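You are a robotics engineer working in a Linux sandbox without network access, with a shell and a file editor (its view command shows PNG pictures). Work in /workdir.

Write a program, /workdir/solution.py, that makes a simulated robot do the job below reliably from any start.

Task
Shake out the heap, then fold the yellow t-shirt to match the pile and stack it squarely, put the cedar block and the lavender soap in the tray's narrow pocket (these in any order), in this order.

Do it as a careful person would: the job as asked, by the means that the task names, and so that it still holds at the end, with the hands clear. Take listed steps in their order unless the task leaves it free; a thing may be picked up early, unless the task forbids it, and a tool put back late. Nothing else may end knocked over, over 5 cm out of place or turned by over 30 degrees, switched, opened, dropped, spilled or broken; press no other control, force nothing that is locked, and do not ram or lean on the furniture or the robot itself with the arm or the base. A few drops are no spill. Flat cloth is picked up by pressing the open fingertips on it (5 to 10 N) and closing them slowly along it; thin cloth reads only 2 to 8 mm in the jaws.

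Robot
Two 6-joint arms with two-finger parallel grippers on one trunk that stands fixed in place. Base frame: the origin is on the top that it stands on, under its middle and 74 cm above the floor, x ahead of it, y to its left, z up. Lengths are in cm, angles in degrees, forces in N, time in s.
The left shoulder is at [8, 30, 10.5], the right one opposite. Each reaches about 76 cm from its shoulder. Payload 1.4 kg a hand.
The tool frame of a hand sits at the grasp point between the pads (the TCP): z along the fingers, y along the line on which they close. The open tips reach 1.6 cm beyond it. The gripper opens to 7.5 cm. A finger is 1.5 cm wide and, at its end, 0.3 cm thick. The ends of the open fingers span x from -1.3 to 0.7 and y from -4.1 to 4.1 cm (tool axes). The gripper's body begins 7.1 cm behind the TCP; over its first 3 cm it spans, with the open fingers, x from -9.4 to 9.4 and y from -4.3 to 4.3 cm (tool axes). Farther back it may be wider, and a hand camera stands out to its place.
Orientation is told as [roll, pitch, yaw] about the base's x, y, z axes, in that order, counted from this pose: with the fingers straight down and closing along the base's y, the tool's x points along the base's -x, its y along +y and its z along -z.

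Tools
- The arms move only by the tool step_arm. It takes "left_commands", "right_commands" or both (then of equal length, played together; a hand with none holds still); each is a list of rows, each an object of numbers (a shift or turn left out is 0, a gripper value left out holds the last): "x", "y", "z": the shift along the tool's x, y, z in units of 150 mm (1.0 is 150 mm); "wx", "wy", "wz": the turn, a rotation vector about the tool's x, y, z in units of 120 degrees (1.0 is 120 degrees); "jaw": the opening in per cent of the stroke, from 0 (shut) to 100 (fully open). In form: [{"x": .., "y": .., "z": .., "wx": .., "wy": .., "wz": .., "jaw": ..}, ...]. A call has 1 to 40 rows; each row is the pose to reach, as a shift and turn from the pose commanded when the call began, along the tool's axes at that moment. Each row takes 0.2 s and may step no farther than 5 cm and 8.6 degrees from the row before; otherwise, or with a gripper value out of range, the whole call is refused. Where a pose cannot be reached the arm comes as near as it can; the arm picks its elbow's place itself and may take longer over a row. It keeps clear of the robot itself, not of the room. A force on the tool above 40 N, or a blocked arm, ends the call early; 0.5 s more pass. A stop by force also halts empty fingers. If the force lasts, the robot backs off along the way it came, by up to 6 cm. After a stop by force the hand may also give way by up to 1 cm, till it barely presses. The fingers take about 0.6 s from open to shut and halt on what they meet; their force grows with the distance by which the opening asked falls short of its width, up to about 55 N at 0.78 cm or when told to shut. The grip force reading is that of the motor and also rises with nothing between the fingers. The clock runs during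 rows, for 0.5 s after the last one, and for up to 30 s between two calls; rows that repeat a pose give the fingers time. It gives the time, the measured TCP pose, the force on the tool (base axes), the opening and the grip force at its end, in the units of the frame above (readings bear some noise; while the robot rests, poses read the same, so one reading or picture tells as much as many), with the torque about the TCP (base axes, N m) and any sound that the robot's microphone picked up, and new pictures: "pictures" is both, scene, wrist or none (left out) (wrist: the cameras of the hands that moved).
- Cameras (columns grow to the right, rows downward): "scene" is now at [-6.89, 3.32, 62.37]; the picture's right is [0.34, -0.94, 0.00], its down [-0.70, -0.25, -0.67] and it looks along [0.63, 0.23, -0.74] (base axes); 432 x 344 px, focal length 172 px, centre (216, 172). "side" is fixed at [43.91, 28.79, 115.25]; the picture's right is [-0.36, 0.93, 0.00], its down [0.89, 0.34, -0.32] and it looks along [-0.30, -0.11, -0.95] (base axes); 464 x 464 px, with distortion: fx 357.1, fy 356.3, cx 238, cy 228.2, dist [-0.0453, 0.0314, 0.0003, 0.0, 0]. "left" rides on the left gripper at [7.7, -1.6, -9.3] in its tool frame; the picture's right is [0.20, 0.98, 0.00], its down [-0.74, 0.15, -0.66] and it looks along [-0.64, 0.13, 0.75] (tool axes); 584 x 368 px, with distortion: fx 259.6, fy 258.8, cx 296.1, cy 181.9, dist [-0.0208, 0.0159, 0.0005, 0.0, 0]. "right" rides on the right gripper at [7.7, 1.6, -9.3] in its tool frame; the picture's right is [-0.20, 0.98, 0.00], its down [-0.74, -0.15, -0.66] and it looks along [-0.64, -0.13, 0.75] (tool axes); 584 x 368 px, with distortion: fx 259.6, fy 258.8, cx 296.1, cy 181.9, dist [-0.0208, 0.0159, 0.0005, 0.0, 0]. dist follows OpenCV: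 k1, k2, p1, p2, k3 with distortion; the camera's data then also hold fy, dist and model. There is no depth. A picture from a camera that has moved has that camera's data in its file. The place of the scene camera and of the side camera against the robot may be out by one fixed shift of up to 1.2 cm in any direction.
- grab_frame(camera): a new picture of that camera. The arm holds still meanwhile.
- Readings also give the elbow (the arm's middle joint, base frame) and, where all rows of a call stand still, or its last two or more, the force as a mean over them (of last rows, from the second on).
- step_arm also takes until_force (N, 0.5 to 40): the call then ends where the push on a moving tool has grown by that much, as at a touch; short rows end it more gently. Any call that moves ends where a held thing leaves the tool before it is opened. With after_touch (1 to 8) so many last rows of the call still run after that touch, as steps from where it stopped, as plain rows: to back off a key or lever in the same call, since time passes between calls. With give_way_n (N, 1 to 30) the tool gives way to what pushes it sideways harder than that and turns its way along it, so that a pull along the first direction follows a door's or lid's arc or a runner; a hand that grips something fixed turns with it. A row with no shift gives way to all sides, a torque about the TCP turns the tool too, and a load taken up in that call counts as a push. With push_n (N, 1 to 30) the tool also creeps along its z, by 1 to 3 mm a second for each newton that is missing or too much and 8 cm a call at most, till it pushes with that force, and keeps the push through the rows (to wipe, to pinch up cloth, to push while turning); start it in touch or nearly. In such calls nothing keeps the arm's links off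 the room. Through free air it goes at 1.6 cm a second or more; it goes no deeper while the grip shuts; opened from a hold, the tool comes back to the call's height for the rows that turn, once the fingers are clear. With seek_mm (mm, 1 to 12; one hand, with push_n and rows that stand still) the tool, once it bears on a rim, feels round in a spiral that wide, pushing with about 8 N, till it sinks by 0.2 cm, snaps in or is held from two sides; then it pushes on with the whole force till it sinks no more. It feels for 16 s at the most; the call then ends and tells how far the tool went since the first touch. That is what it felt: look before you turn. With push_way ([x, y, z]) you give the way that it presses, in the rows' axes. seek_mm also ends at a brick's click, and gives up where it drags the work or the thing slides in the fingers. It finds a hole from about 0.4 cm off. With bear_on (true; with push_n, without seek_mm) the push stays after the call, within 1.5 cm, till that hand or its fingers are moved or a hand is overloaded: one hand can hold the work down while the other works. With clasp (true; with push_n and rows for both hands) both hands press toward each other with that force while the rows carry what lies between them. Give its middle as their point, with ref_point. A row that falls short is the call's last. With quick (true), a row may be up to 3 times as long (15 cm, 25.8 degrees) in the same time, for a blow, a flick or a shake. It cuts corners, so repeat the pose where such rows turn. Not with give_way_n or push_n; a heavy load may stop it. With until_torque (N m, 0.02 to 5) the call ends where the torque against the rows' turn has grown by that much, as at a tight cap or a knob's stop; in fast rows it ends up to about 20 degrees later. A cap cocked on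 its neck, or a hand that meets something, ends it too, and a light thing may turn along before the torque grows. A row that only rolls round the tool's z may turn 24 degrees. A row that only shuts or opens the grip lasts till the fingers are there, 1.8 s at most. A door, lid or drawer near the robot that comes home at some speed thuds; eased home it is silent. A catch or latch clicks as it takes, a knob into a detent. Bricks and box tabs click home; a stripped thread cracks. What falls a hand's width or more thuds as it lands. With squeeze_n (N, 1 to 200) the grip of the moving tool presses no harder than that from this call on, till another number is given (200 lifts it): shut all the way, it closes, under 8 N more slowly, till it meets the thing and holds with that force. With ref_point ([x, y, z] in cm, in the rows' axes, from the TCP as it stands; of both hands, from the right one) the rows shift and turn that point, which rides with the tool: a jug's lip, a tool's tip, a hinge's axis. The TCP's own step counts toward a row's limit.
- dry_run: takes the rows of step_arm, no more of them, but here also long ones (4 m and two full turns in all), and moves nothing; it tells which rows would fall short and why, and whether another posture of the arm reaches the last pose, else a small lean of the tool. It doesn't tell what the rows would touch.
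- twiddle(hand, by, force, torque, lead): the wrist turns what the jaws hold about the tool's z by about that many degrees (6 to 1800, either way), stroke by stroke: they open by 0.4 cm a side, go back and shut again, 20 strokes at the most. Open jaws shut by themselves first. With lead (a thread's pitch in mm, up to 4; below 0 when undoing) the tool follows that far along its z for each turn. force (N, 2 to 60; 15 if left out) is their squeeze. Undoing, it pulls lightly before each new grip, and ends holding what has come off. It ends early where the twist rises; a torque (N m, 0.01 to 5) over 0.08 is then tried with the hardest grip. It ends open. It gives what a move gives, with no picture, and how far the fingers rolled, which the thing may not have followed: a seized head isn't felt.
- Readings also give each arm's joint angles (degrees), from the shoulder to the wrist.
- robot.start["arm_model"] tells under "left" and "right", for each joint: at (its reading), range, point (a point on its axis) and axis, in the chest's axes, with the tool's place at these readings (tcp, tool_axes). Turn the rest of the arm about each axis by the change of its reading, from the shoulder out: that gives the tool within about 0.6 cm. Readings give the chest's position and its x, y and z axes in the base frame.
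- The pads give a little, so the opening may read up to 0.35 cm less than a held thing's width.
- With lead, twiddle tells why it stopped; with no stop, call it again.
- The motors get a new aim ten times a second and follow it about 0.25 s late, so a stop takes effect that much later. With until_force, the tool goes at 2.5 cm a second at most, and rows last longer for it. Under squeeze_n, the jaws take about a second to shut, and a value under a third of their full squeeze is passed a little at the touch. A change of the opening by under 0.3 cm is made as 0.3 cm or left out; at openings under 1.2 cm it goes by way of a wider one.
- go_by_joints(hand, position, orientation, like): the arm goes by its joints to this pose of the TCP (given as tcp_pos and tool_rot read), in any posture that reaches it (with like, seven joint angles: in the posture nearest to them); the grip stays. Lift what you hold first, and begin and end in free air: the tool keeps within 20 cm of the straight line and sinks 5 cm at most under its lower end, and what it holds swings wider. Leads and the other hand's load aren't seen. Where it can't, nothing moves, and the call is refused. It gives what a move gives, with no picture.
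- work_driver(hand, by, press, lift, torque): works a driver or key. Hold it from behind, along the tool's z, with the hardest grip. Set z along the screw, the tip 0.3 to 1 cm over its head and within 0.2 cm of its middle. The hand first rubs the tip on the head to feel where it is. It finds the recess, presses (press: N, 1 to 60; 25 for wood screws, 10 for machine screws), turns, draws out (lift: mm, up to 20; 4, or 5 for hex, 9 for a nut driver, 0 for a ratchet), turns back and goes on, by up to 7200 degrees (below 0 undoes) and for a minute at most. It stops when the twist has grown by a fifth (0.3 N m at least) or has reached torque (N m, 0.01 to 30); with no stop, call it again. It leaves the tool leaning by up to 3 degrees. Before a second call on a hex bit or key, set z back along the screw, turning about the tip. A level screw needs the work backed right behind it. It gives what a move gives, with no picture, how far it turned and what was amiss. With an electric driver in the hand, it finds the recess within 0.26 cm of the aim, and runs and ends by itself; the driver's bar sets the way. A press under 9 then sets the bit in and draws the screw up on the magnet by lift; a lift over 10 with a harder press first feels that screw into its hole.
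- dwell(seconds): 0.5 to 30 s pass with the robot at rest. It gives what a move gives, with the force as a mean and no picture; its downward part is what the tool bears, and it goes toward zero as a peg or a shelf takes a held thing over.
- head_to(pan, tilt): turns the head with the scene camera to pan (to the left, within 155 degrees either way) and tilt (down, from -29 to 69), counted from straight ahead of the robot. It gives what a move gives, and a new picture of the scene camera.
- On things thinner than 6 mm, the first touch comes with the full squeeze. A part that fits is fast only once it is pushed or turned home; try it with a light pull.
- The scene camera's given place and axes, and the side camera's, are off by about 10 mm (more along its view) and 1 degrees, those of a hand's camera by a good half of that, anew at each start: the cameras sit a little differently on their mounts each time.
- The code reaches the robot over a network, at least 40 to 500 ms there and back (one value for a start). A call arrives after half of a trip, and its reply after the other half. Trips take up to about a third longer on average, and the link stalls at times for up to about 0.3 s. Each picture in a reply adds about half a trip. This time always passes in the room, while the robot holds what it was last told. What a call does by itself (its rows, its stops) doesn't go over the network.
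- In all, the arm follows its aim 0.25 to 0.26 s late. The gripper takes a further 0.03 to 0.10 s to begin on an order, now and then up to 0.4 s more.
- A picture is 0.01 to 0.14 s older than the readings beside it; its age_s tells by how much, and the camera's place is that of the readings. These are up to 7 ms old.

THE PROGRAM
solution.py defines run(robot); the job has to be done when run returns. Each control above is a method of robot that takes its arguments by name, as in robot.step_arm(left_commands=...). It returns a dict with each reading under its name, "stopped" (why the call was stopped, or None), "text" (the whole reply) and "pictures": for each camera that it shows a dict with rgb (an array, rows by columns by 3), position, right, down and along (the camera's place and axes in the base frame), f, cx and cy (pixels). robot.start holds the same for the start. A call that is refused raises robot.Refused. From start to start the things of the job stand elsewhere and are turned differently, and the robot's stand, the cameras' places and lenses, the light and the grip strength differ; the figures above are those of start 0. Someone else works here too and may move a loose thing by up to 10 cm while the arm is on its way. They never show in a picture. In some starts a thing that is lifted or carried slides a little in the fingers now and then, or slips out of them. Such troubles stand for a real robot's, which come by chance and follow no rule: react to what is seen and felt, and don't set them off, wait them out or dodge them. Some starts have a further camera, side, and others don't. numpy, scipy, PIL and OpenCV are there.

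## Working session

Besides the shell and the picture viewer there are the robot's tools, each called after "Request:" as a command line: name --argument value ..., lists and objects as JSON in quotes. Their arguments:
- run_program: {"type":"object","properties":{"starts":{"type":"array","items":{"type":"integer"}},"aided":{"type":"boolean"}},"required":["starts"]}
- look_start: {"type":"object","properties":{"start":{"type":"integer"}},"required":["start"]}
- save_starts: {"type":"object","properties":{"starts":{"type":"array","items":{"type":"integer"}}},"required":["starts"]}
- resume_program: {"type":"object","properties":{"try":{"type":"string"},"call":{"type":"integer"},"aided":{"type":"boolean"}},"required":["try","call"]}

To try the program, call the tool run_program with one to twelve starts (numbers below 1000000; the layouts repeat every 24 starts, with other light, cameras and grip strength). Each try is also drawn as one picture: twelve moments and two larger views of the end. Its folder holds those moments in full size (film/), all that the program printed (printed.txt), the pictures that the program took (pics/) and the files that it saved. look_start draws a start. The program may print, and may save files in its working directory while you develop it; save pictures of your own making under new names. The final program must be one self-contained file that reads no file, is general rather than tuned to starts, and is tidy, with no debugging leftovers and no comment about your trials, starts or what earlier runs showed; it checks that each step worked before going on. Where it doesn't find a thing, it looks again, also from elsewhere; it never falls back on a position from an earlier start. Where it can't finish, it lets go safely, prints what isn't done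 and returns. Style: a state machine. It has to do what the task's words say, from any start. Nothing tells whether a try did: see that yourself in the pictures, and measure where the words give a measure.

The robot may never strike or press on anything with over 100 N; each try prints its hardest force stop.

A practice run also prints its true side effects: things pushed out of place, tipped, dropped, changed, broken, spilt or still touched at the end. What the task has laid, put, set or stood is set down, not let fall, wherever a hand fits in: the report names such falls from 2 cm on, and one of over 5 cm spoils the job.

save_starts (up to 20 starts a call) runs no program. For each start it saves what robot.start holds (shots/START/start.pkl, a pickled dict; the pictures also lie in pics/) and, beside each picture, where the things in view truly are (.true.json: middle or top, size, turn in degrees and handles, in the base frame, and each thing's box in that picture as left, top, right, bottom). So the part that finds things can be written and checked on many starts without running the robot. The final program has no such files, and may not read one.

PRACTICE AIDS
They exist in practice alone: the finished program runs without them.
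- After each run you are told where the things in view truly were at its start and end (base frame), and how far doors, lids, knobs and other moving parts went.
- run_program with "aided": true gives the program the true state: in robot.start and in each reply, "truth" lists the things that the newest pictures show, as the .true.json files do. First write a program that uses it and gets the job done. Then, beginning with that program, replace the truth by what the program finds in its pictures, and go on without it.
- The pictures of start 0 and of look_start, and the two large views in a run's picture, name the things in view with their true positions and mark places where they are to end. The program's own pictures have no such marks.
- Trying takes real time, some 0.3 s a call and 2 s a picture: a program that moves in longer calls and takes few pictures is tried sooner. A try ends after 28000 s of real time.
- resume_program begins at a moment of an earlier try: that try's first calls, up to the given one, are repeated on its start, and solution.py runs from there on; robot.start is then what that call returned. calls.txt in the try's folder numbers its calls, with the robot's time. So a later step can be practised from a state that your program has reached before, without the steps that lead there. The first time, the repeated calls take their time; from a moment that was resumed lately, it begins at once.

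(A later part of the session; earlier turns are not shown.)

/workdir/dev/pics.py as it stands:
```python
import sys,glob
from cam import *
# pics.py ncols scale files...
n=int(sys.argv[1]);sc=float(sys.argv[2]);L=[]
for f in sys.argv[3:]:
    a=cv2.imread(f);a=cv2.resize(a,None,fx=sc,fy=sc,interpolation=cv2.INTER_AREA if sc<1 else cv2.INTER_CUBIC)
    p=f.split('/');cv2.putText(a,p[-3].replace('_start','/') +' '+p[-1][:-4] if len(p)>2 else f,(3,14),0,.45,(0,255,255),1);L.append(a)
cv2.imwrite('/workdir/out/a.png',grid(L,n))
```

View /workdir/out/a.png

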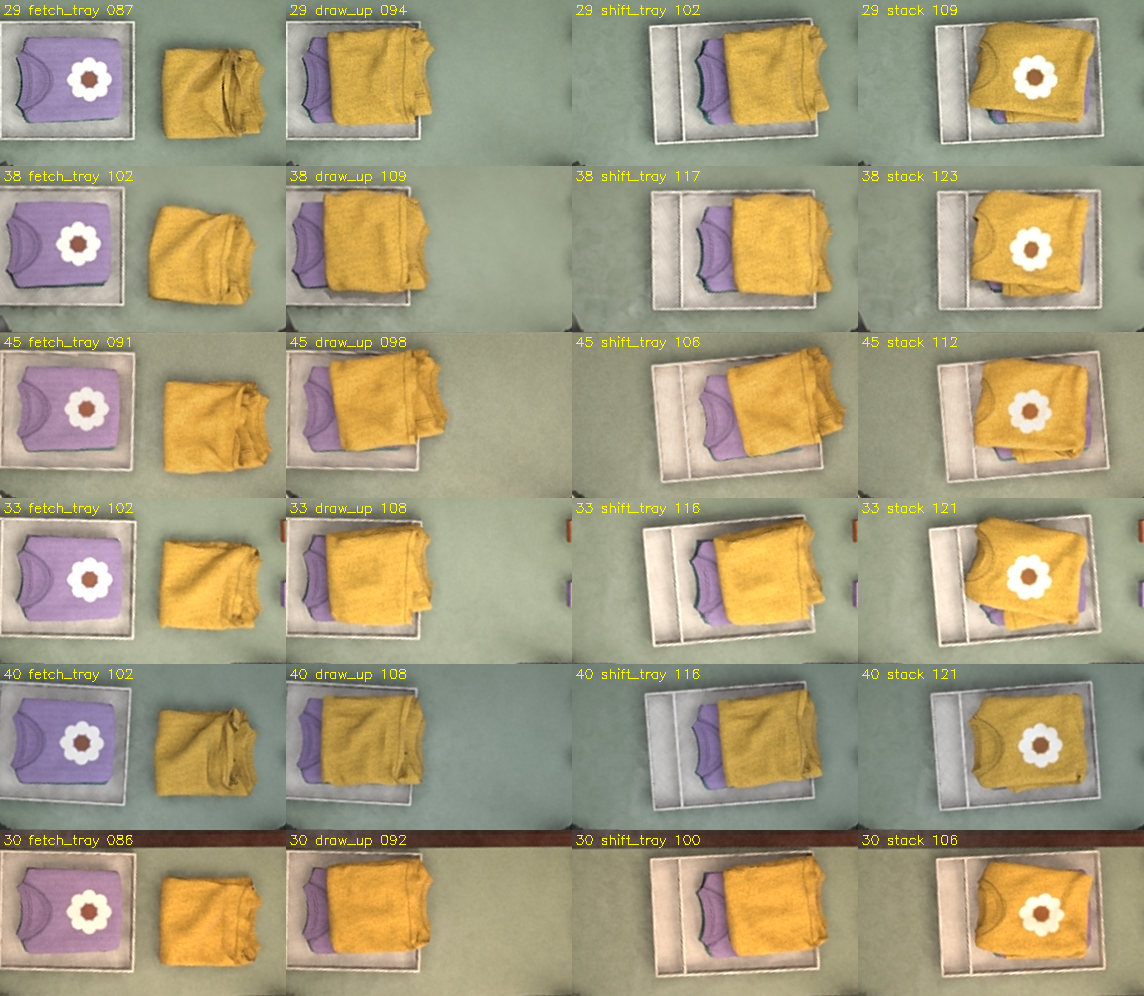

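```bash
cd /workdir/runs; for s in 29 38 45 33 40 30 36 41 48; do echo == $s; grep -h "take_fold/pinch\|^fold \|stack/follow\|^near\|^mid" 035_start$s/log.txt | cut -c1-230 | sed 's/t=[0-9.]* real=[0-9]*//'; done
```

```text
== 29
mid [24.91075567 58.17220888  1.        ] [ 28.3         19.02686152 -90.        ] [3.23447798 0.43925602]
fold [34.26023409 -5.03118017] [17.57533351 -5.01001553] -1.7699776902099258 22.079379953599975
[76] step draw_up/take_fold/pinch  | l [34.9,-5.7,2.2] [-11,24,9] F[0,1,3] o0.49 g57 | r [18.4,-5.9,2.0] [1,-27,22] F[-1,-1,12] o0.19 g56
near [ 27.96074255  -4.1008566  -87.5       ] [28.54066645 -7.31309599]
fold [36.62005571 -0.99439326] [20.41823188 -2.79890958] 4.441706311524066 20.782039953673753
[87] step stack/take_fold/pinch  | l [37.2,-1.6,6.9] [-13,24,15] F[-4,2,2] o0.71 g6 | r [20.9,-4.1,6.6] [0,-27,29] F[-3,-2,10] o0.19 g57
[88] step stack/take_fold/pinch  | l [37.2,-1.5,7.2] [-14,24,15] F[4,-3,1] o0.7 g6
[89] step stack/follow/carry  | l [36.9,-13.6,9.5] [-30,-6,-14] F[-5,4,-1] o0.48 g57 | r [21.1,-16.0,8.9] [5,-12,-2] F[1,2,1] o0.19 g58
== 38
mid [26.78108976 54.07716565 -0.5       ] [ 28.76364051  20.86168054 -90.        ] [3.32166666 0.691277  ]
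fold [37.03062802 -4.24332459] [18.92413275 -2.15745565] -5.725125541505241 23.111637147552152
[91] step draw_up/take_fold/pinch  | l [37.7,-4.0,2.4] [-16,19,2] F[2,-2,3] o0.29 g54 | r [18.8,-2.8,2.4] [0,-26,19] F[-1,-2,13] o0.34 g54
near [ 27.69306473  -4.60529664 -89.        ] [28.44220752 -7.91439295]
fold [37.21578934 -3.46477915] [19.42537278 -4.45829073] -0.6878790788876044 20.73262918902559
[102] step stack/take_fold/pinch  | l [37.8,-3.8,7.1] [-19,18,6] F[-2,2,2] o0.41 g54 | r [18.9,-5.3,6.7] [0,-24,24] F[-3,-4,10] o0.17 g54
[103] step stack/follow/carry  | l [37.4,-13.8,9.7] [-31,-8,-19] F[-4,4,-3] o0.41 g54 | r [19.8,-16.1,8.9] [5,-12,-5] F[2,3,1] o0.17 g55
== 45
mid [25.66767318 57.75137655  0.        ] [ 29.29955452  20.75011889 -91.5       ] [3.21564261 0.83708132]
fold [34.40692253 -3.26567183] [17.61281729 -3.01510549] -0.11033240383649162 22.274029520677324
[80] step draw_up/take_fold/pinch  | l [34.3,-4.2,1.6] [-9,26,11] F[0,1,4] o0.47 g55 | r [19.1,-3.9,2.1] [2,-28,24] F[-1,-3,12] o0.11 g56
near [ 27.75221577  -3.31518459 -85.        ] [28.86637346 -6.44563426]
fold [36.10967372 -1.24397528] [20.88873009 -5.03804523] 11.280312031521095 20.158154008745136
[91] step stack/take_fold/pinch  | l [36.5,-3.0,6.3] [-10,26,22] F[-1,2,4] o0.52 g56 | r [22.0,-6.0,6.6] [0,-27,36] F[-1,-2,12] o0.22 g55
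[92] step stack/follow/carry  | l [36.4,-13.6,9.9] [-30,-7,-11] F[-5,6,-1] o0.52 g55 | r [22.6,-15.6,8.6] [5,-12,0] F[1,2,2] o0.2 g55
== 33
mid [30.40720995 62.97289094  0.        ] [ 28.31355401  18.6965263  -91.5       ] [3.22397767 0.74081825]
fold [34.75664658 -5.28588172] [19.28517555 -4.28710764] -2.460531799883786 22.022647874148262
[91] step draw_up/take_fold/pinch  | l [34.9,-6.3,2.2] [-14,23,3] F[-4,4,2] o0.49 g59 | r [20.5,-5.4,2.3] [1,-28,18] F[-2,-3,12] o0.19 g59
near [ 27.85623137  -3.5069057  -84.5       ] [28.9026436  -6.64503654]
fold [35.78463361  0.4786966 ] [20.83474299 -2.10927884] 7.164437505030989 21.044586463291004
[102] step stack/take_fold/pinch  | l [36.3,-0.8,6.6] [-12,24,14] F[1,2,3] o0.44 g59 | r [21.7,-3.1,6.8] [1,-27,27] F[-1,-1,9] o0.19 g59
[103] step stack/follow/carry  | l [36.7,-13.4,9.8] [-30,-7,-14] F[-6,5,-1] o0.41 g59 | r [22.5,-15.6,8.6] [4,-12,-4] F[0,2,1] o0.17 g59
== 40
mid [22.19691117 58.26192668 -4.        ] [ 28.36281664  20.07512829 -93.        ] [3.22378523 0.63724714]
fold [34.4632264  -3.99556634] [18.72471201 -3.23780617] -1.8634865566667556 22.256640617724084
[92] step draw_up/take_fold/pinch  | l [34.7,-5.0,2.0] [-12,23,3] F[3,-2,4] o0.49 g51 | r [18.1,-4.0,2.4] [0,-26,20] F[-1,-3,12] o0.49 g51
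near [ 27.67002745  -3.5231391  -85.        ] [28.58582107 -6.6791171 ]
fold [35.58190239 -0.74531972] [20.10000952 -2.52243517] 6.6693620568165715 19.90972175300053
[103] step stack/take_fold/pinch  | l [36.2,-1.9,6.6] [-13,23,11] F[2,-1,3] o0.44 g51 | r [19.7,-3.6,7.0] [-1,-26,29] F[0,-1,12] o0.53 g51
[104] step stack/follow/carry  | l [36.7,-13.5,9.9] [-30,-7,-17] F[-3,3,-1] o0.44 g50 | r [21.6,-14.8,9.1] [5,-12,-3] F[0,-1,-1] o0.49 g51
== 30
mid [22.67192173 58.36302657  0.5       ] [ 28.34121185  19.1628752  -91.5       ] [3.12685914 0.79093614]
fold [34.03846112 -4.32199038] [18.27257986 -3.77559473] -3.4666341109327248 21.634387223098763
[78] step draw_up/take_fold/pinch  | l [34.5,-4.9,2.6] [-12,24,4] F[-1,1,4] o0.43 g56 | r [18.6,-4.3,2.5] [1,-27,19] F[-1,-2,14] o0.2 g56
near [ 27.4568565   -4.02276147 -87.5       ] [28.38343153 -7.11214438]
fold [36.88731756 -1.02555905] [21.15082662 -2.81193041] 4.2756301995926655 20.137726974218907
[89] step stack/take_fold/pinch  | l [37.6,-1.4,7.0] [-15,21,10] F[-3,1,3] o0.34 g55 | r [21.3,-4.0,7.1] [-1,-26,28] F[-1,-2,12] o0.26 g56
[90] step stack/follow/carry  | l [36.5,-13.1,9.6] [-30,-7,-18] F[-8,7,-3] o0.34 g56 | r [21.1,-15.3,8.9] [5,-12,-5] F[1,2,1] o0.23 g56
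== 36
mid [30.01159489 43.71702588 -1.        ] [ 29.08901323  20.3269018  -92.        ] [3.2184433  0.53453328]
fold [36.09821259 -3.38428382] [18.65239232 -1.80945427] -3.5806670079675933 22.908260423535303
[67] step draw_up/take_fold/pinch  | l [36.5,-3.8,2.3] [-13,23,7] F[2,-2,2] o0.24 g56 | r [17.2,-0.8,3.1] [-1,-26,19] F[-1,-3,11] o0.6 g42
near [ 27.63760799  -3.81734535 -87.        ] [28.33984902 -7.00340257]
fold [36.60950609 -1.58110314] [18.5274281  -3.57374787] 2.5080499286952307 20.38376130832363
[78] step stack/take_fold/pinch  | l [37.5,-2.3,6.6] [-14,22,13] F[5,-1,2] o0.18 g56 | r [16.8,-1.4,7.2] [1,-24,24] F[-2,0,4] o0.18 g56
[79] step stack/follow/carry  | l [37.7,-13.2,10.1] [-30,-7,-14] F[-4,4,-2] o0.18 g56 | r [19.1,-13.6,9.3] [4,-11,-5] F[1,3,1] o0.18 g56
== 41
mid [27.25522509 63.02834662 -3.        ] [ 28.53836179  21.33134525 -92.5       ] [3.12947676 0.38375103]
fold [35.37050865 -2.28678181] [19.74154545 -1.03448403] 1.087581782535527 23.321734464767896
[75] step draw_up/take_fold/pinch  | l [35.6,-3.0,2.1] [-12,24,6] F[-6,4,3] o0.25 g60 | r [18.7,-1.5,2.7] [1,-26,26] F[-1,-2,11] o0.38 g60
near [ 27.47569851  -3.4363159  -85.5       ] [28.10380248 -6.52603677]
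fold [36.66316139 -4.52666085] [19.65033065 -4.29795395] 2.377595864782782 20.587814492660314
[86] step stack/take_fold/pinch  | l [37.0,-5.2,6.4] [-18,18,4] F[-2,3,0] o0.0 g46 | r [18.2,-5.0,6.8] [0,-24,28] F[-2,-2,8] o0.17 g60
near [ 27.57539025  -3.42846999 -85.5       ] [28.20349421 -6.51819086]
fold [36.44913581 -4.27558364] [19.42558132 -3.81713324] 2.3245562536678124 20.648098907629162
[98] step stack/take_fold/pinch  | l [36.7,-4.8,6.5] [-18,19,4] F[-5,5,0] o0.0 g45 | r [18.2,-4.6,6.6] [0,-25,28] F[0,-1,6] o0.19 g60
near [ 27.57539025  -3.42846999 -85.5       ] [28.20349421 -6.51819086]
fold [36.94332915 -4.52774855] [19.86230708 -4.04880585] 2.075594894915802 20.69647779815785
[110] step stack/take_fold/pinch  | l [37.3,-5.4,6.6] [-19,17,4] F[-3,2,0] o0.0 g44 | r [18.6,-4.8,6.5] [0,-25,27] F[0,-1,6] o0.25 g60
== 48
mid [30.5620553  63.01823706  0.        ] [ 28.79115195  19.76276518 -91.        ] [3.2292126  0.59090962]
fold [34.53798552 -4.00965008] [18.47232643 -3.50770326] -1.6983511089984074 21.95531722706302
[93] step draw_up/take_fold/pinch  STOP:stopped in row 14 (left hand): the force on the tool passed its limit at 40 N (the readings are from after the stop); the commanded pose is now the measured one | l [35.2,-6
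mid [30.5620553  63.01823706  0.        ] [ 28.79380094  19.74670544 -91.5       ] [3.22582088 0.5872886 ]
fold [34.27834114 -4.01110521] [18.46246037 -3.25939501] -1.4870116924252588 21.87242700012456
[105] step draw_up/take_fold/pinch  | l [35.4,-7.0,2.0] [-15,21,5] F[0,1,5] o0.7 g10 | r [19.0,-4.0,2.4] [1,-27,22] F[-1,-2,12] o0.0 g40
[106] step draw_up/take_fold/pinch  | l [35.0,-6.6,2.1] [-14,22,6] F[3,-3,0] o0.7 g10
mid [30.5620553  63.01823706  0.        ] [ 28.79380094  19.74670544 -91.5       ] [3.22378523 0.63724714]
fold [34.75442221 -4.292341  ] [19.21369468 -1.98331525] -4.269062932549932 22.240237815055448
[118] step draw_up/take_fold/pinch  | l [36.0,-6.3,1.9] [-16,20,3] F[-5,6,3] o0.45 g54 | r [19.5,-3.4,2.4] [1,-27,19] F[-1,-2,12] o0.0 g42
```

```bash
cd /workdir/runs; for s in 40 48 38 33 26 36 30; do echo == $s; grep -h "^take \|missed\|no longer" 035_start$s/log.txt | sed 's/array//g; s/np.float64//g' | cut -c1-170 | head -7; done; cat ../dev/bulk.py; cat ../dev/gapcheck.py
```

```text
== 40
take block [ 31. -21.] 102 [((0.7), ([ 31. , -20.9]), 112)] [-78.   0.   0.]
take soap [ 22.7 -23.3] 102 [((1.1), ([ 22.6, -23. ]), 104)] [-78.   0.   0.]
clear_area: the fingers missed the soap
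take soap [ 15.4 -18. ] 84 [((0.8), ([ 15.4, -17.8]), 90)] [-6.  0.  0.]
take block [ 38.1 -35.2] 6 [((0.9), ([ 38. , -34.7]), 176)] [6. 0. 0.]
take block [27.9  4.1] 90 [((0.5), ([27.9,  4.3]), 90)] [ 0. 15.  0.]
take soap [ 24.8 -35.5] 90 [((1.1), ([ 24.5, -34.9]), 94)] [90.  0.  0.]
== 48
take block [ 36.4 -16.6] 82 [((0.9), ([ 36.3, -16.8]), 80)] [82.  0.  0.]
take soap [ 29.1 -13.6] 64 [((0.9), ([ 29. , -13.8]), 64)] [64.  0.  0.]
clear_area: the fingers missed the soap
take soap [ 23.3 -12.7] 52 [((0.9), ([ 23.2, -12.8]), 50)] [52.  0.  0.]
take block [ 38.1 -32.7] 6 [((1.0), ([ 38. , -32.7]), 0)] [6. 0. 0.]
take block [28.1  4.2] 88 [((0.6), ([28.2,  4.2]), 90)] [-2. 15.  0.]
take soap [ 24.6 -32.9] 4 [((1.1), ([ 24.6, -32.8]), 0)] [4. 0. 0.]
== 38
take block [ 36.9 -26.6] 88 [((0.7), ([ 36.5, -26.4]), 94)] [88.  0.  0.]
take soap [ 27.1 -27.3] 80 [((1.0), ([ 26.8, -26.9]), 84)] [80.  0.  0.]
clear_area: the fingers missed the soap
take soap [ 25.6 -20.4] 86 [((1.0), ([ 25.3, -20.1]), 92)] [86.  0.  0.]
take block [ 38.6 -35.1] 8 [((0.8), ([ 38.1, -34.8]), 2)] [8. 0. 0.]
take block [27.9  3.9] 88 [((1.0), ([27.7,  3.9]), 88)] [-2. 15.  0.]
take soap [ 25.1 -35.2] 2 [((1.0), ([ 24.8, -34.9]), 2)] [2. 0. 0.]
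== 33
take block [ 39.8 -13. ] 88 [((1.0), ([ 39.6, -13.1]), 92)] [88.  0.  0.]
clear_area: the fingers missed the block
take block [ 35.9 -18.9] 92 [((0.9), ([ 35.6, -18.7]), 98)] [-88.   0.   0.]
take soap [ 27.3 -13.2] 82 [((1.1), ([ 27.1, -13. ]), 86)] [82.  0.  0.]
take block [ 38.5 -32.7] 4 [((1.0), ([ 38.2, -32.7]), 0)] [4. 0. 0.]
take block [28.1  4.2] 88 [((0.5), ([28.,  4.]), 90)] [-2. 15.  0.]
take soap [ 24.8 -32.9] 2 [((1.3), ([ 24.6, -32.7]), 2)] [2. 0. 0.]
== 26
take block [ 23.3 -14.6] 86 [((0.7), ([ 23.3, -14.4]), 92)] [86.  0.  0.]
take soap [ 13.6 -18.7] 64 [((0.6), ([ 13.6, -18.7]), 62), ((3.4), ([  6.9, -24.7]), 2)] [-26.   0.   0.]
clear_area: the fingers missed the soap
take soap [ 13.6 -18.7] 62 [((0.7), ([ 13.5, -18.6]), 64)] [-28. -15.   0.]
take block [ 33.4 -32.8] 178 [((5.8), ([ 34. , -31.2]), 70)] [-2.  0.  0.]
hand_over: the block is no longer where it was
take block [ 33.4 -32.8] 178 [((5.9), ([ 34.1, -31.2]), 68)] [-2.  0.  0.]
== 36
take block [ 39.5 -33. ] 72 [((0.8), ([ 39.6, -32.8]), 76)] [72.  0.  0.]
take block [28.1  3.8] 92 [((1.0), ([28.1,  4. ]), 92)] [ 2. 15.  0.]
take soap [ 28.4 -35.6] 80 [((1.1), ([ 28.4, -35.1]), 86)] [80.  0.  0.]
take soap [28.1  4. ] 92 [((1.0), ([28. ,  4.2]), 94)] [ 2. 15.  0.]
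stow: the fingers missed the soap
take soap [30.2 12.4] 90 [((1.3), ([29.9, 12.6]), 90)] [ 0. 15.  0.]
== 30
take block [ 26.1 -18.9] 96 [((0.9), ([ 25.8, -19.1]), 100)] [-84.   0.   0.]
take soap [ 18.1 -24. ] 88 [((1.3), ([ 18.2, -24. ]), 92)] [88.  0.  0.]
take block [ 38.4 -35. ] 2 [((10.0), ([ 39.1, -34.3]), 96)] [2. 0. 0.]
hand_over: the block is no longer where it was
take block [ 38.4 -34.9] 4 [((10.0), ([ 39.1, -34.3]), 76)] [4. 0. 0.]
hand_over: the block is no longer where it was
take block [ 38.4 -34.9] 4 [((10.0), ([ 39.1, -34.3]), 76)] [4. 0. 0.]
HAND_BULK = np.array([(-4.4, 0, -13.5, 3.5), (-4.4, 0, -10.5, 3.6), (-4.4, 2, -8.3, 3), (-4.4, -2, -8.3, 3),
                      (-6.9, 0, -8.3, 2.8), (-1.9, 0, -8.3, 2.8), (-2.5, 0, -5, 2.8), (-0.8, 0, -1.5, 2.2),
                      (2, 0, -9.2, 1.3), (5, 0, -9.5, 1.3), (8.4, 0, -9.7, 2.4)])
POLE = np.array([(-0.275 * z, 0, z, 5.0 if z < 6 else 2.5) for z in range(0, 60, 4)])
def bulk(hand, places, axes):
    """The arm's body as balls (x, y, z, radius), from its base to its fingers, for each of several poses."""
    swing, lift, elbow, bend = posture(hand, places, axes).T[:4, :, None]
    way = lambda angle: np.c_[np.sin(angle) * np.cos(swing), np.sin(angle) * np.sin(swing), np.cos(angle)]
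    root = SHOULDER[hand] + 2 * way(0 * lift + np.pi / 2)
    knee = root + UPPER_ARM * way(lift)
    hump, cuff = knee + 5 * way(lift + elbow - np.pi / 2), knee + FOREARM * way(lift + elbow)
    wrist = cuff + WRIST * way(lift + elbow + bend)
    links = [(0 * root + SHOULDER[hand] - (0, 0, 7), root, 4.6, 2), (root + 5 * way(lift), knee - 4 * way(lift), 3.3, 5),
             (knee, hump + 2 * way(lift + elbow), 4.8, 2), (hump + 6 * way(lift + elbow), cuff, 3.7, 5),
             (wrist, wrist + 7 * way(lift + elbow + bend - np.pi / 2), 3.6, 3)]
    balls = [np.c_[a + share * (b - a), np.full(len(a), radius)] for a, b, radius, count in links
             for share in np.linspace(0, 1, count)]
    balls += [np.c_[places + axes @ ball[:3], np.full(len(places), ball[3])] for ball in HAND_BULK]
    return np.stack(balls, 1)


def room(first, second):
    """The least gap between two sets of balls."""
    apart = np.linalg.norm(first[..., :, None, :3] - second[..., None, :, :3], axis=-1)
    return (apart - first[..., :, None, 3] - second[..., None, :, 3]).min((-1, -2))


exec(open('/workdir/dev/bulk.py').read())
_step=Arms.step
def step(self, rows, **o):
    n=len(next(iter(rows.values())))
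    B=[bulk(h,*(map(np.array,zip(*[r[:2] for r in rows[h]])) if h in rows else (np.tile(self.aim[h][0],(n,1)),np.tile(self.aim[h][1],(n,1,1))))) for h in HANDS]
    g=room(*B); own=np.minimum(*[np.minimum(room(b[:,14:],b[:,:7]),room(b,POLE)) for b in B])
    if g.min()<3 or own.min()<0.5: print('   gap %.1f row %d own %.1f row %d of %d'%(g.min(),g.argmin(),own.min(),own.argmin(),n))
    return _step(self,rows,**o)
Arms.step=step
```

```bash
cd /workdir/runs; ls 035_start30/pics | grep right | tr '\n' ' '; ls 035_start26/pics | grep right | tr '\n' ' '; cd ../dev; python3 pics.py 2 1 $(ls ../runs/035_start30/pics/*_right.png | tail -1) $(ls ../runs/035_start26/pics/*_right.png | tail -1); grep -n "errors" ../runs/035_start30/log.txt ../runs/035_start26/log.txt
```

```text
000_right.json 000_right.png 012_right.json 012_right.png 013_right.json 013_right.png 014_right.json 014_right.png 016_right.json 016_right.png 020_right.json 020_right.png 027_right.json 027_right.png 122_right.json 122_right.png 133_right.json 133_right.png 144_right.json 144_right.png 000_right.json 000_right.png 013_right.json 013_right.png 014_right.json 014_right.png 016_right.json 016_right.png 017_right.json 017_right.png 022_right.json 022_right.png 030_right.json 030_right.png 048_right.json 048_right.png 152_right.json 152_right.png 164_right.json 164_right.png 176_right.json 176_right.png ../runs/035_start30/log.txt:10:errors left 4 [-0.   0.2 -0.2 -0.9  1.4 -1.5  0.  -0.2  0.3  0.   0.1  0. ]
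../runs/035_start30/log.txt:17:errors right 4 [-0.2  0.6 -0.2 -0.4  0.1  0.9  0.3  0.2  0.8 -0.1 -0.  -0.1]
../runs/035_start26/log.txt:10:errors left 4 [-0.2 -0.1  0.1 -1.   1.3  5.1 -0.3  0.1 -0.  -0.  -0.3 -0.1]
../runs/035_start26/log.txt:17:errors right 4 [ 0.8 -0.   0.1 -1.4 -2.7  0.1 -0.1  0.3 -1.8 -0.2 -0.2 -0.1]
```

View /workdir/out/a.png

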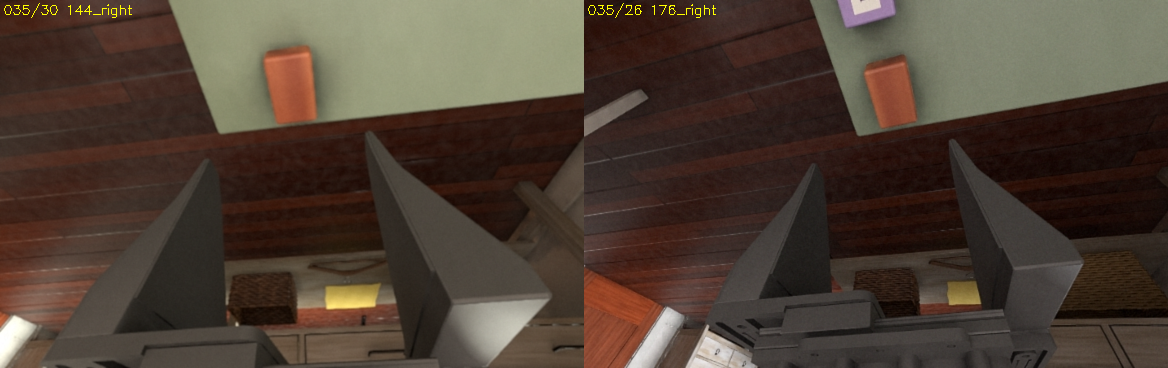

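```bash
cd /workdir/runs; for s in 45 43 32; do echo == $s; grep -h "slide_tray\|^tray\|^back\|_tray:\|   >" 035_start$s/log.txt | sed 's/array//g; s/np.float64//g; s/t=[0-9.]* real=[0-9]*//; s/size=None, //; s/\(\.[0-9][0-9]\)[0-9]*/\1/g' | cut -c1-200 | tail -n +1 | grep -v "out of reach" | tail -32; done; grep -h "out of reach" 035_start{32,43,45,38}/log.txt | cut -c1-220 | head -20
```

```text
== 45
[85] step shift_tray/slide_tray  | l [16.6,18.8,2.4] [1,-1,-89] F[-6,0,3] o0.5 g55
[86] step shift_tray/slide_tray  | l [15.5,-6.6,2.8] [2,1,-83] F[0,5,0] o0.49 g55
[87] step shift_tray/slide_tray  | l [14.9,-7.4,2.9] [2,1,-83] F[-2,-2,5] o0.49 g55
[88] step shift_tray/slide_tray  | l [14.4,-7.4,12.6] [1,-3,-86] F[0,-4,0] o2.99 g0
tray [ 28.  -5. -90.] Box(middle=([27.75, -3.31]), yaw=(-85.0), contrast=np.float32(0.14))
tray [ 27.75  -3.31 -85.        ] Box(middle=([27.75, -3.31]), yaw=(-85.0), contrast=np.float32(0.16))
back [ 27.75  -3.31 -85.        ] [25.66 57.75  0.        ] -1.5
[96] step return_tray/slide_tray  | l [13.5,-7.4,3.1] [0,-1,-81] F[0,0,1] o4.21 g0
[97] step return_tray/slide_tray  | l [14.6,-7.2,3.0] [1,-1,-82] F[-2,1,1] o0.49 g55
[98] step return_tray/slide_tray  | l [28.7,47.3,2.4] [3,-2,0] F[7,0,1] o0.49 g55
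[99] step return_tray/slide_tray  | l [28.7,47.3,2.4] [3,-2,0] F[4,0,1] o0.49 g55
[100] step return_tray/slide_tray  | l [27.7,46.7,2.5] [3,-2,1] F[-3,-4,-1] o0.49 g55
[101] step return_tray/slide_tray  | l [26.9,45.8,13.0] [0,1,3] F[0,-1,-2] o2.99 g0
tray [25.66 57.75  0.        ] Box(middle=([27.08, 58.18]), yaw=(-2.5), contrast=np.float32(0.12))
back [27.08 58.18 -2.5       ] [25.66 57.75  0.        ] -1.5
[105] step return_tray/slide_tray  | l [27.8,45.9,2.9] [1,0,4] F[-1,0,1] o4.18 g0
[106] step return_tray/slide_tray  | l [28.0,46.6,2.8] [2,0,1] F[-2,-3,1] o0.5 g55
[107] step return_tray/slide_tray  | l [28.0,46.7,2.8] [2,-1,2] F[5,-1,4] o0.5 g56
[108] step return_tray/slide_tray  | l [28.0,46.6,2.8] [3,-2,2] F[-4,-4,1] o0.5 g55
[109] step return_tray/slide_tray  | l [26.8,46.1,13.0] [0,1,6] F[1,0,-2] o2.99 g0
tray [25.66 57.75  0.        ] Box(middle=([27.28 , 58.09]), yaw=(-2.0), contrast=np.float32(0.13))
back [27.28  58.09 -2.        ] [25.66 57.75  0.        ] -4.0
[113] step return_tray/slide_tray  | l [28.1,45.9,2.9] [1,0,6] F[-1,0,1] o4.19 g0
[114] step return_tray/slide_tray  | l [28.4,46.8,2.8] [2,-1,4] F[-1,-2,2] o0.5 g55
[115] step return_tray/slide_tray  | l [28.3,46.9,2.8] [3,-2,4] F[7,0,4] o0.5 g55
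[116] step return_tray/slide_tray  | l [28.2,46.9,2.8] [3,-3,4] F[-3,-4,1] o0.5 g55
[117] step return_tray/slide_tray  | l [26.8,45.9,12.7] [0,1,8] F[-2,-1,-3] o2.99 g0
tray [25.66 57.75  0.        ] Box(middle=([27.26, 58.26]), yaw=(0.5), contrast=np.float32(0.12))
back [27.26 58.26  0.5       ] [25.66 57.75  0.        ] -6.0
tray [27.26 58.26  0.5       ] Box(middle=([27.26, 58.26]), yaw=(0.5), contrast=np.float32(0.12))
tray [27.26 58.26  0.5       ] Box(middle=([27.26, 58.26]), yaw=(0.5), contrast=np.float32(0.13))
tray [27.26 58.26  0.5       ] Box(middle=([27.95, 63.11]), yaw=(-10.5), contrast=np.float32(0.09))
== 43
tray None Box(middle=([15.64 , 62.47]), yaw=(0.0), contrast=np.float32(0.12))
[105] step fetch_tray/slide_tray  | l [16.7,51.0,2.6] [1,0,1] F[0,0,1] o4.22 g0
[106] step fetch_tray/slide_tray  | l [16.6,51.4,2.6] [2,0,2] F[-2,-4,0] o0.48 g52
[107] step fetch_tray/slide_tray  | l [15.9,19.8,2.6] [1,-3,-87] F[6,-5,4] o0.48 g51
[108] step fetch_tray/slide_tray  | l [15.9,19.8,2.6] [1,-3,-87] F[5,-4,7] o0.48 g52
fetch_tray: the tray did not follow
tray [ 29.07   22.49 -88.77] Box(middle=([28.88, 22.18]), yaw=(-89.27), contrast=np.float32(0.16))
[120] step fetch_tray/slide_tray  | l [15.1,19.4,2.5] [0,-1,-88] F[0,0,1] o4.18 g0
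[121] step fetch_tray/slide_tray  | l [15.6,19.5,2.4] [0,-1,-87] F[-3,2,1] o0.48 g52
[122] step fetch_tray/slide_tray  | l [15.2,20.3,2.5] [1,-2,-88] F[0,-4,2] o0.48 g53
[123] step fetch_tray/slide_tray  | l [15.2,20.3,2.5] [1,-2,-88] F[0,-4,2] o0.48 g52
[124] step fetch_tray/slide_tray  | l [15.0,21.3,13.0] [-1,0,-89] F[1,2,-3] o2.99 g0
tray [ 28.          23.61 -90.        ] Box(middle=([28.18, 22.65]), yaw=(-90.5), contrast=np.float32(0.19))
tray [ 28.18  22.65 -90.5       ] Box(middle=([28.21 , 22.66]), yaw=(-90.5), contrast=np.float32(0.19))
tray [ 28.21   22.66 -90.5       ] Box(middle=([28.22, 22.65]), yaw=(-90.5), contrast=np.float32(0.19))
tray [ 28.22  22.65 -90.5       ] Box(middle=([28.22, 22.66]), yaw=(-90.5), contrast=np.float32(0.19))
back [ 28.22  22.66 -90.5       ] [15.64  62.47  0.        ] -0.5
[169] step return_tray/slide_tray  | l [14.1,20.2,5.7] [0,-1,-88] F[-1,-1,1] o4.18 g0
[170] step return_tray/slide_tray  | l [14.1,20.2,5.7] [0,-1,-88] F[-2,0,1] o4.18 g0
return_tray: the fingers did not get round the tray's rim
tray [ 28.22  22.66 -90.5       ] Box(middle=([28.21, 22.67]), yaw=(-90.5), contrast=np.float32(0.19))
back [ 28.21  22.67 -90.5       ] [15.64  62.47  0.        ] -0.5
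[180] step return_tray/slide_tray  | l [14.2,20.2,5.6] [0,-1,-88] F[1,0,2] o4.18 g0
[181] step return_tray/slide_tray  | l [14.2,20.3,5.6] [0,-1,-88] F[0,0,1] o4.18 g0
return_tray: the fingers did not get round the tray's rim
tray [ 28.21  22.67 -90.5       ] Box(middle=([28.21, 22.64]), yaw=(-90.5), contrast=np.float32(0.19))
back [ 28.21  22.64 -90.5       ] [15.64  62.47  0.        ] -0.5
[191] step return_tray/slide_tray  | l [14.1,20.0,5.8] [0,0,-88] F[0,0,1] o4.18 g0
[192] step return_tray/slide_tray  | l [14.1,20.1,5.8] [0,0,-88] F[0,0,1] o4.18 g0
return_tray: the fingers did not get round the tray's rim
== 32
tray None Box(middle=([27.48, 52.69]), yaw=(0.0), contrast=np.float32(0.17))
[70] step fetch_tray/slide_tray  | l [29.2,40.2,2.7] [1,0,2] F[0,1,1] o4.25 g0
[71] step fetch_tray/slide_tray  | l [29.1,40.8,2.7] [0,-1,2] F[-1,0,2] o0.48 g50
[72] step fetch_tray/slide_tray  | l [15.9,16.2,2.8] [2,-4,-88] F[8,-2,4] o0.48 g50
[73] step fetch_tray/slide_tray  | l [15.9,16.2,2.8] [2,-4,-88] F[6,-3,5] o0.48 g50
fetch_tray: the tray did not follow
tray [ 29.56  19.30 -89.33] Box(middle=([29.57, 19.00]), yaw=(-89.33), contrast=np.float32(0.19))
[83] step fetch_tray/slide_tray  | l [15.3,15.7,2.6] [0,-1,-87] F[0,0,1] o4.2 g0
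[84] step fetch_tray/slide_tray  | l [15.9,15.7,2.6] [0,-1,-87] F[-1,0,3] o0.48 g50
[85] step fetch_tray/slide_tray  | l [15.2,16.1,2.7] [1,-3,-88] F[5,-3,8] o0.48 g50
[86] step fetch_tray/slide_tray  | l [15.2,16.1,2.7] [1,-3,-88] F[5,-4,7] o0.48 g50
fetch_tray: the tray did not follow
tray [ 29.00  19.13 -89.56] Box(middle=([28.92, 19.28]), yaw=(-90.06), contrast=np.float32(0.19))
[98] step fetch_tray/slide_tray  | l [14.4,16.1,2.5] [0,-1,-88] F[-1,-1,1] o4.2 g0
[99] step fetch_tray/slide_tray  | l [15.1,16.2,2.4] [0,-1,-88] F[0,2,3] o0.48 g50
[100] step fetch_tray/slide_tray  | l [14.9,16.5,2.5] [0,-2,-88] F[1,-6,4] o0.48 g50
[101] step fetch_tray/slide_tray  | l [14.9,16.5,2.5] [0,-2,-88] F[2,-5,5] o0.48 g50
fetch_tray: the tray did not follow
tray [ 28.67  19.47 -90.08] Box(middle=([28.47, 19.37]), yaw=(-90.58), contrast=np.float32(0.20))
back [ 28.47  19.37 -90.58] [27.48 52.69  0.        ] 0.0
[111] step return_tray/slide_tray  | l [14.0,16.3,2.6] [0,-1,-89] F[0,0,1] o4.18 g0
[112] step return_tray/slide_tray  | l [14.7,16.4,2.5] [0,-1,-88] F[0,0,1] o0.48 g50
[113] step return_tray/slide_tray  | l [30.7,40.7,2.5] [0,-3,0] F[6,-1,2] o0.48 g50
[114] step return_tray/slide_tray  | l [29.5,40.8,2.4] [0,-2,0] F[-4,-2,0] o0.48 g50
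[115] step return_tray/slide_tray  | l [28.7,40.6,12.8] [-1,1,2] F[-2,-2,-3] o2.98 g0
tray [27.48 52.69  0.        ] Box(middle=([27.92, 52.55]), yaw=(-2.5), contrast=np.float32(0.18))
back [27.92 52.55 -2.5       ] [27.48 52.69  0.        ] 0.0
tray [27.92 52.55 -2.5       ] Box(middle=([27.94, 52.56]), yaw=(-2.5), contrast=np.float32(0.18))
tray [27.94 52.56 -2.5       ] Box(middle=([27.84, 52.56]), yaw=(-2.5), contrast=np.float32(0.19))
   > left hand out of reach, approached as far as the arm can: row 28 (row 28: the arm would meet the robot's body; short by 0.7 cm and 0.0 degrees)
   > left hand out of reach, approached as far as the arm can: row 1 (row 1: the arm would meet the robot's body; short by 2.1 cm and 4.0 degrees)
   > left hand out of reach, approached as far as the arm can: row 2 (row 2: the arm would meet the robot's body; short by 0.5 cm and 0.0 degrees)
   > left hand out of reach, approached as far as the arm can: row 1 (row 1: the arm would meet the robot's body; short by 2.0 cm and 3.0 degrees)
   > left hand out of reach, approached as far as the arm can: row 1 (row 1: the arm would meet the robot's body; short by 0.0 cm and 3.0 degrees)
   > left hand out of reach, approached as far as the arm can: row 1 (row 1: the arm would meet the robot's body; short by 0.7 cm and 0.0 degrees)
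   > left hand out of reach, approached as far as the arm can: row 1 (row 1: the arm would meet the robot's body; short by 0.3 cm and 0.0 degrees)
   > left hand out of reach, approached as far as the arm can: row 1 (row 1: the arm would meet the robot's body; short by 1.5 cm and 2.0 degrees)
   > right hand out of reach, approached as far as the arm can: row 1 (row 1: the arm would meet the other arm; short by 1.7 cm and 1.0 degrees)
   > right hand out of reach, approached as far as the arm can: row 1 (row 1: the arm would meet the other arm; short by 2.9 cm and 3.0 degrees)
   > left hand out of reach, approached as far as the arm can: row 5 (row 5: the arm would meet the other arm; short by 3.2 cm and 9.0 degrees)
   > right hand out of reach, approached as far as the arm can: row 5 (row 5: the arm would meet the other arm; short by 2.3 cm and 6.0 degrees)
   > right hand out of reach, approached as far as the arm can: row 12 (row 12: the arm would meet the robot's body; short by 0.9 cm and 0.0 degrees)
   > right hand out of reach, approached as far as the arm can: row 1 (row 1: the arm would meet the robot's body; short by 1.7 cm and 1.0 degrees)
   > right hand out of reach, approached as far as the arm can: row 1 (row 1: the arm would meet the robot's body; short by 1.8 cm and 1.0 degrees)
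   > right hand out of reach, approached as far as the arm can: row 1 (row 1: the arm would meet the robot's body; short by 1.8 cm and 1.0 degrees)
   > left hand out of reach, approached as far as the arm can: row 36 (row 36: the arm would meet the robot's body; short by 0.3 cm and 0.0 degrees)
   > left hand out of reach, approached as far as the arm can: row 1 (row 1: the arm would meet the robot's body; short by 1.9 cm and 3.0 degrees)
   > left hand out of reach, approached as far as the arm can: row 1 (row 1: the arm can't take that pose from this posture; short by 0.0 cm and 4.0 degrees)
   > left hand out of reach, approached as far as the arm can: row 1 (row 1: the arm would meet the robot's body; short by 0.9 cm and 0.0 degrees)
```

```bash
cd /workdir/runs; grep -n "" 035_start45/log.txt | sed -n '/hand_over/,$p' | sed 's/array//g; s/np.float64//g; s/t=[0-9.]* real=[0-9]*//; s/size=None, //; s/\(\.[0-9][0-9]\)[0-9]*/\1/g' | grep -v "shirt \[\|head " | cut -c1-210 | sed -n 8,64p
```

```text
172:[135] step stow/aside  | l [23.6,42.8,14.4] [1,0,2] F[-2,-3,-2] o2.99 g0
176:[140] step stow/take  | l [28.1,3.4,11.3] [0,-15,2] F[-1,3,-1] o7.51 g0
177:take block [28.3  4.1] 90 [((0.5), ([28.2,  3.9]), 90)] [ 0. 15.  0.]
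178:[141] step stow/take  | l [28.2,3.0,2.6] [0,-15,3] F[0,-1,2] o4.93 g33
179:[142] step stow/bring  | l [12.0,62.9,6.2] [1,-15,3] F[-1,-4,0] o4.93 g32
180:pocket [13.06 58.14] Box(middle=([12.38, 57.41]), yaw=(2.0), contrast=np.float32(0.15)) 4.0
181:[143] step stow/bring  | l [12.0,63.2,3.2] [1,-15,3] F[1,-1,5] o4.93 g32
182:[144] step stow  | l [12.0,62.9,11.8] [-1,-14,3] F[0,-1,-1] o6.43 g0
183:laid [13.03 61.94] [((0.93), ([13.57, 61.81]), 90)]
184:[145] step stow/aside  | l [23.7,42.7,14.8] [0,0,2] F[-1,0,-1] o6.43 g0
186:[148] step hand_over/take  | r [24.6,-34.3,10.9] [0,0,5] F[2,0,0] o7.51 g0
187:take soap [ 24.5 -34.9] 2 [((1.1), ([ 24.5, -35.1]), 0)] [2. 0. 0.]
188:[149] step hand_over/take  | r [24.7,-34.6,1.7] [0,0,5] F[1,0,0] o3.35 g30
189:[151] step hand_over/put/bring  | r [29.1,3.6,2.5] [0,-1,93] F[0,0,0] o3.35 g30
190:[152] step hand_over/put/let_go/aside  | r [24.0,-41.2,14.7] [-1,0,3] F[-2,2,-1] o5.35 g0
192:[154] step stow/find_tray/far_view  | l [26.9,-11.8,17.0] [-10,-14,-26] F[-4,6,-3] o6.43 g0
195:tray [27.26 58.26  0.5       ] Box(middle=([27.26, 58.26]), yaw=(0.5), contrast=np.float32(0.13))
196:[157] step stow/aside  | l [23.3,42.6,15.0] [1,0,2] F[1,0,-1] o6.43 g0
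200:[162] step stow/take  | l [27.9,2.6,11.7] [0,-15,3] F[0,0,0] o7.51 g0
201:take soap [28.3  3.9] 90 [((0.7), ([28.4,  4. ]), 90)] [ 0. 15.  0.]
202:[163] step stow/take  | l [28.3,2.8,2.7] [-1,-15,3] F[0,-1,3] o5.53 g33
203:[164] step stow/bring  | l [12.0,54.7,5.7] [-1,-15,3] F[0,-3,-1] o5.53 g32
204:pocket [13.06 58.14] Box(middle=([11.53, 54.20]), yaw=(-7.5), contrast=np.float32(0.09)) 4.0
205:[165] step stow/bring  | l [12.3,55.4,4.9] [1,-16,3] F[-1,-3,21] o5.53 g32
206:[166] step stow/bring  | l [12.2,55.2,5.7] [0,-16,3] F[0,-2,-1] o5.53 g32
207:[167] step stow/bring  | l [13.3,55.6,4.8] [1,-16,3] F[-3,-2,21] o5.53 g33
208:[168] step stow/bring  | l [13.2,55.4,5.9] [0,-15,3] F[0,-1,-2] o5.53 g32
209:[169] step stow/bring  | l [10.8,55.5,4.8] [1,-15,3] F[0,-2,20] o5.53 g33
210:[170] step stow/bring  | l [10.7,55.1,5.8] [0,-15,3] F[1,-2,-2] o5.53 g32
211:[171] step stow/bring  | l [26.4,30.4,5.7] [-1,-14,-32] F[-1,0,0] o5.53 g32
212:[173] step stow/put/bring  | l [28.0,2.9,2.8] [-1,-15,3] F[1,0,5] o5.53 g33
213:[174] step stow/put/let_go/aside  | l [23.0,43.0,14.8] [1,0,2] F[-2,-1,-2] o7.51 g0
215:stow: the soap did not go into the pocket
216:[176] step recover  | l [23.3,43.0,14.9] [1,0,2] F[-1,-1,-2] o7.51 g0 | r [24.0,-41.3,14.8] [-1,0,3] F[0,1,0] o7.51 g0
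217:[177] step recover/retreat  | l [25.4,43.0,17.0] [1,0,2] F[-3,-1,-2] o7.51 g0
218:[178] step recover/retreat  | l [23.8,42.7,15.0] [0,1,2] F[4,1,2] o7.51 g0
219:[179] go_b recover/retreat  | l [23.7,42.8,14.9] [0,1,2] F[2,0,1] o7.51 g0
220:[180] step recover/retreat  | r [26.1,-41.5,16.6] [-1,0,3] F[-4,0,-1] o7.51 g0
221:[181] step recover/retreat  | r [24.3,-41.5,14.8] [0,0,3] F[3,-1,2] o7.51 g0
222:[182] go_b recover/retreat  | r [24.2,-41.5,14.8] [0,0,3] F[2,-1,1] o7.51 g0
224:[185] step stow/find_tray/far_view  | l [26.2,-10.9,16.8] [-10,-14,-26] F[-2,4,-2] o7.51 g0
227:tray [27.26 58.26  0.5       ] Box(middle=([27.95, 63.11]), yaw=(-10.5), contrast=np.float32(0.09))
228:[188] step stow/aside  | l [23.3,42.5,15.2] [1,1,2] F[-1,-2,-2] o7.51 g0
232:[193] step stow/take  | l [27.7,2.6,10.9] [0,-15,2] F[-1,1,0] o7.51 g0
233:take soap [28.   4.1] 90 [((0.9), ([28. ,  4.2]), 90)] [ 0. 15.  0.]
234:[194] step stow/take  | l [27.7,3.0,2.5] [-1,-15,3] F[-1,1,2] o5.53 g32
235:[195] step stow/bring  | l [12.1,62.9,6.1] [0,-14,-8] F[1,-3,-2] o5.53 g32
236:pocket [13.99 65.70] Box(middle=([13.06, 66.24]), yaw=(-8.0), contrast=np.float32(0.15)) 4.0
237:[196] step stow/bring  | l [12.0,63.2,3.2] [0,-14,-8] F[0,0,5] o5.53 g32
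238:[197] step stow  | l [12.1,62.9,11.7] [-1,-14,-8] F[0,-1,-1] o7.04 g0
239:laid [13.30  61.97] [((1.46), ([13.83, 61.62 ]), 80)]
240:[198] step stow/aside  | l [23.7,42.8,14.9] [0,0,2] F[-2,0,-2] o7.04 g0
```

```bash
cd /workdir/runs; grep -h "STOP" 035_start*/log.txt | sed 's/(the readings are from after the stop); the commanded pose is now the measured one//' | cut -c1-330; grep -n "" 035_start26/log.txt | sed -n '/shake_out/,$p' | sed 's/t=[0-9.]* real=[0-9]*//' | grep -v "shirt \[\|head \|recover" | cut -c1-230 | head -24; cd ../dev; X=0,52 Y=-34,34 S=4.2 N=4 python3 states.py 035 shake_out:-1,spread:-1,fold_near:-1,draw_in:-1 26 43 48 41
```

```text
[49] step shake_out/pinch t=84.7 real=158 STOP:stopped in row 11 (left hand): the arm was blocked (arm near the robot's body); the commanded pose is now the measured one | l [9.5,15.7,3.1] [0,0,19] F[0,0,-1] o3.81 g0 | r [19.8,-4.3,3.1] [0,0,56] F[1,-1,-1] o3.81 g0
[72] step shake_out/pinch t=100.6 real=283 STOP:stopped in row 6 (right hand): the arm was blocked; the commanded pose is now the measured one | l [9.9,15.9,12.2] [0,15,0] F[0,0,0] o3.81 g0 | r [19.8,-6.4,12.0] [0,1,53] F[0,0,-1] o3.81 g0
[161] step hand_over/put/bring t=357.2 real=2022 STOP:stopped in row 7 (right hand): the held thing left the tool; the commanded pose is now the measured one | r [25.8,-15.1,4.6] [0,0,45] F[-3,-1,-1] o1.61 g0
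[93] step draw_up/take_fold/pinch t=249.2 real=1220 STOP:stopped in row 14 (left hand): the force on the tool passed its limit at 40 N  | l [35.2,-6.7,2.4] [-15,21,5] F[3,-2,2] o3.58 g0 | r [18.3,-4.5,2.8] [1,-25,22] F[0,-2,0] o3.61 g0
50:[49] step shake_out/pinch  STOP:stopped in row 11 (left hand): the arm was blocked (arm near the robot's body); the commanded pose is now the measured one | l [9.5,15.7,3.1] [0,0,19] F[0,0,-1] o3.81 g0 | r [19.8,-4.3,3.1] [0,0,
51:shake_out: the hands did not get to the shirt
61:   dry left : row 3 (row 3:  the robot's body; short by 4.9 cm and 0.0 degrees; no clear posture reaches the last pos
62:   dry left : row 3 (row 3:  the robot's body; short by 3.7 cm and 0.0 degrees; no clear posture reaches the last pos
63:   dry left : row 3 (row 3:  the robot's body; short by 2.8 cm and 0.0 degrees; no clear posture reaches the last pos
64:   dry left : row 3 (row 3:  the robot's body; short by 5.4 cm and 0.0 degrees; no clear posture reaches the last pos
65:   dry left : row 3 (row 3:  the robot's body; short by 5.9 cm and 0.0 degrees; no clear posture reaches the last pos
66:   dry left : row 3 (row 3:  the robot's body; short by 5.6 cm and 0.0 degrees; no clear posture reaches the last pos
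67:   dry left : row 3 (row 3:  the robot's body; short by 5.4 cm and 0.0 degrees; no clear posture reaches the last pos
68:   dry left : row 3 (row 3:  the robot's body; short by 5.3 cm and 0.0 degrees; no clear posture reaches the last pos
69:   dry left : row 3 (row 3:  the robot's body; short by 5.9 cm and 0.0 degrees; no clear posture reaches the last pos
70:   dry left : row 3 (row 3:  the robot's body; short by 3.9 cm and 0.0 degrees; no clear posture reaches the last pos
71:   gap -0.8 row 4 own 3.5 row 2 of 18
72:[72] step shake_out/pinch  STOP:stopped in row 6 (right hand): the arm was blocked; the commanded pose is now the measured one | l [9.9,15.9,12.2] [0,15,0] F[0,0,0] o3.81 g0 | r [19.8,-6.4,12.0] [0,1,53] F[0,0,-1] o3.81 g0
73:   > right hand out of reach, approached as far as the arm can: row 5 (row 5: the arm would meet the other arm; short by 0.6 cm and 1.0 degrees)
74:   > the left forearm leant on something, up to 15 N
75:shake_out: the hands did not get to the shirt
76:   gap 1.3 row 0 own 6.6 row 0 of 5
86:   dry left : row 3 (row 3:  the robot's body; short by 4.7 cm and 0.0 degrees; no clear posture reaches the last pos
87:   dry left : row 3 (row 3:  the robot's body; short by 3.6 cm and 0.0 degrees; no clear posture reaches the last pos
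88:   dry left : row 3 (row 3:  the robot's body; short by 2.8 cm and 0.0 degrees; no clear posture reaches the last pos
89:   dry left : row 3 (row 3:  the robot's body; short by 5.3 cm and 0.0 degrees; no clear posture reaches the last pos
90:   dry left : row 3 (row 3:  the robot's body; short by 5.6 cm and 0.0 degrees; no clear posture reaches the last pos
91:   dry left : row 3 (row 3:  the robot's body; short by 5.6 cm and 0.0 degrees; no clear posture reaches the last pos
```

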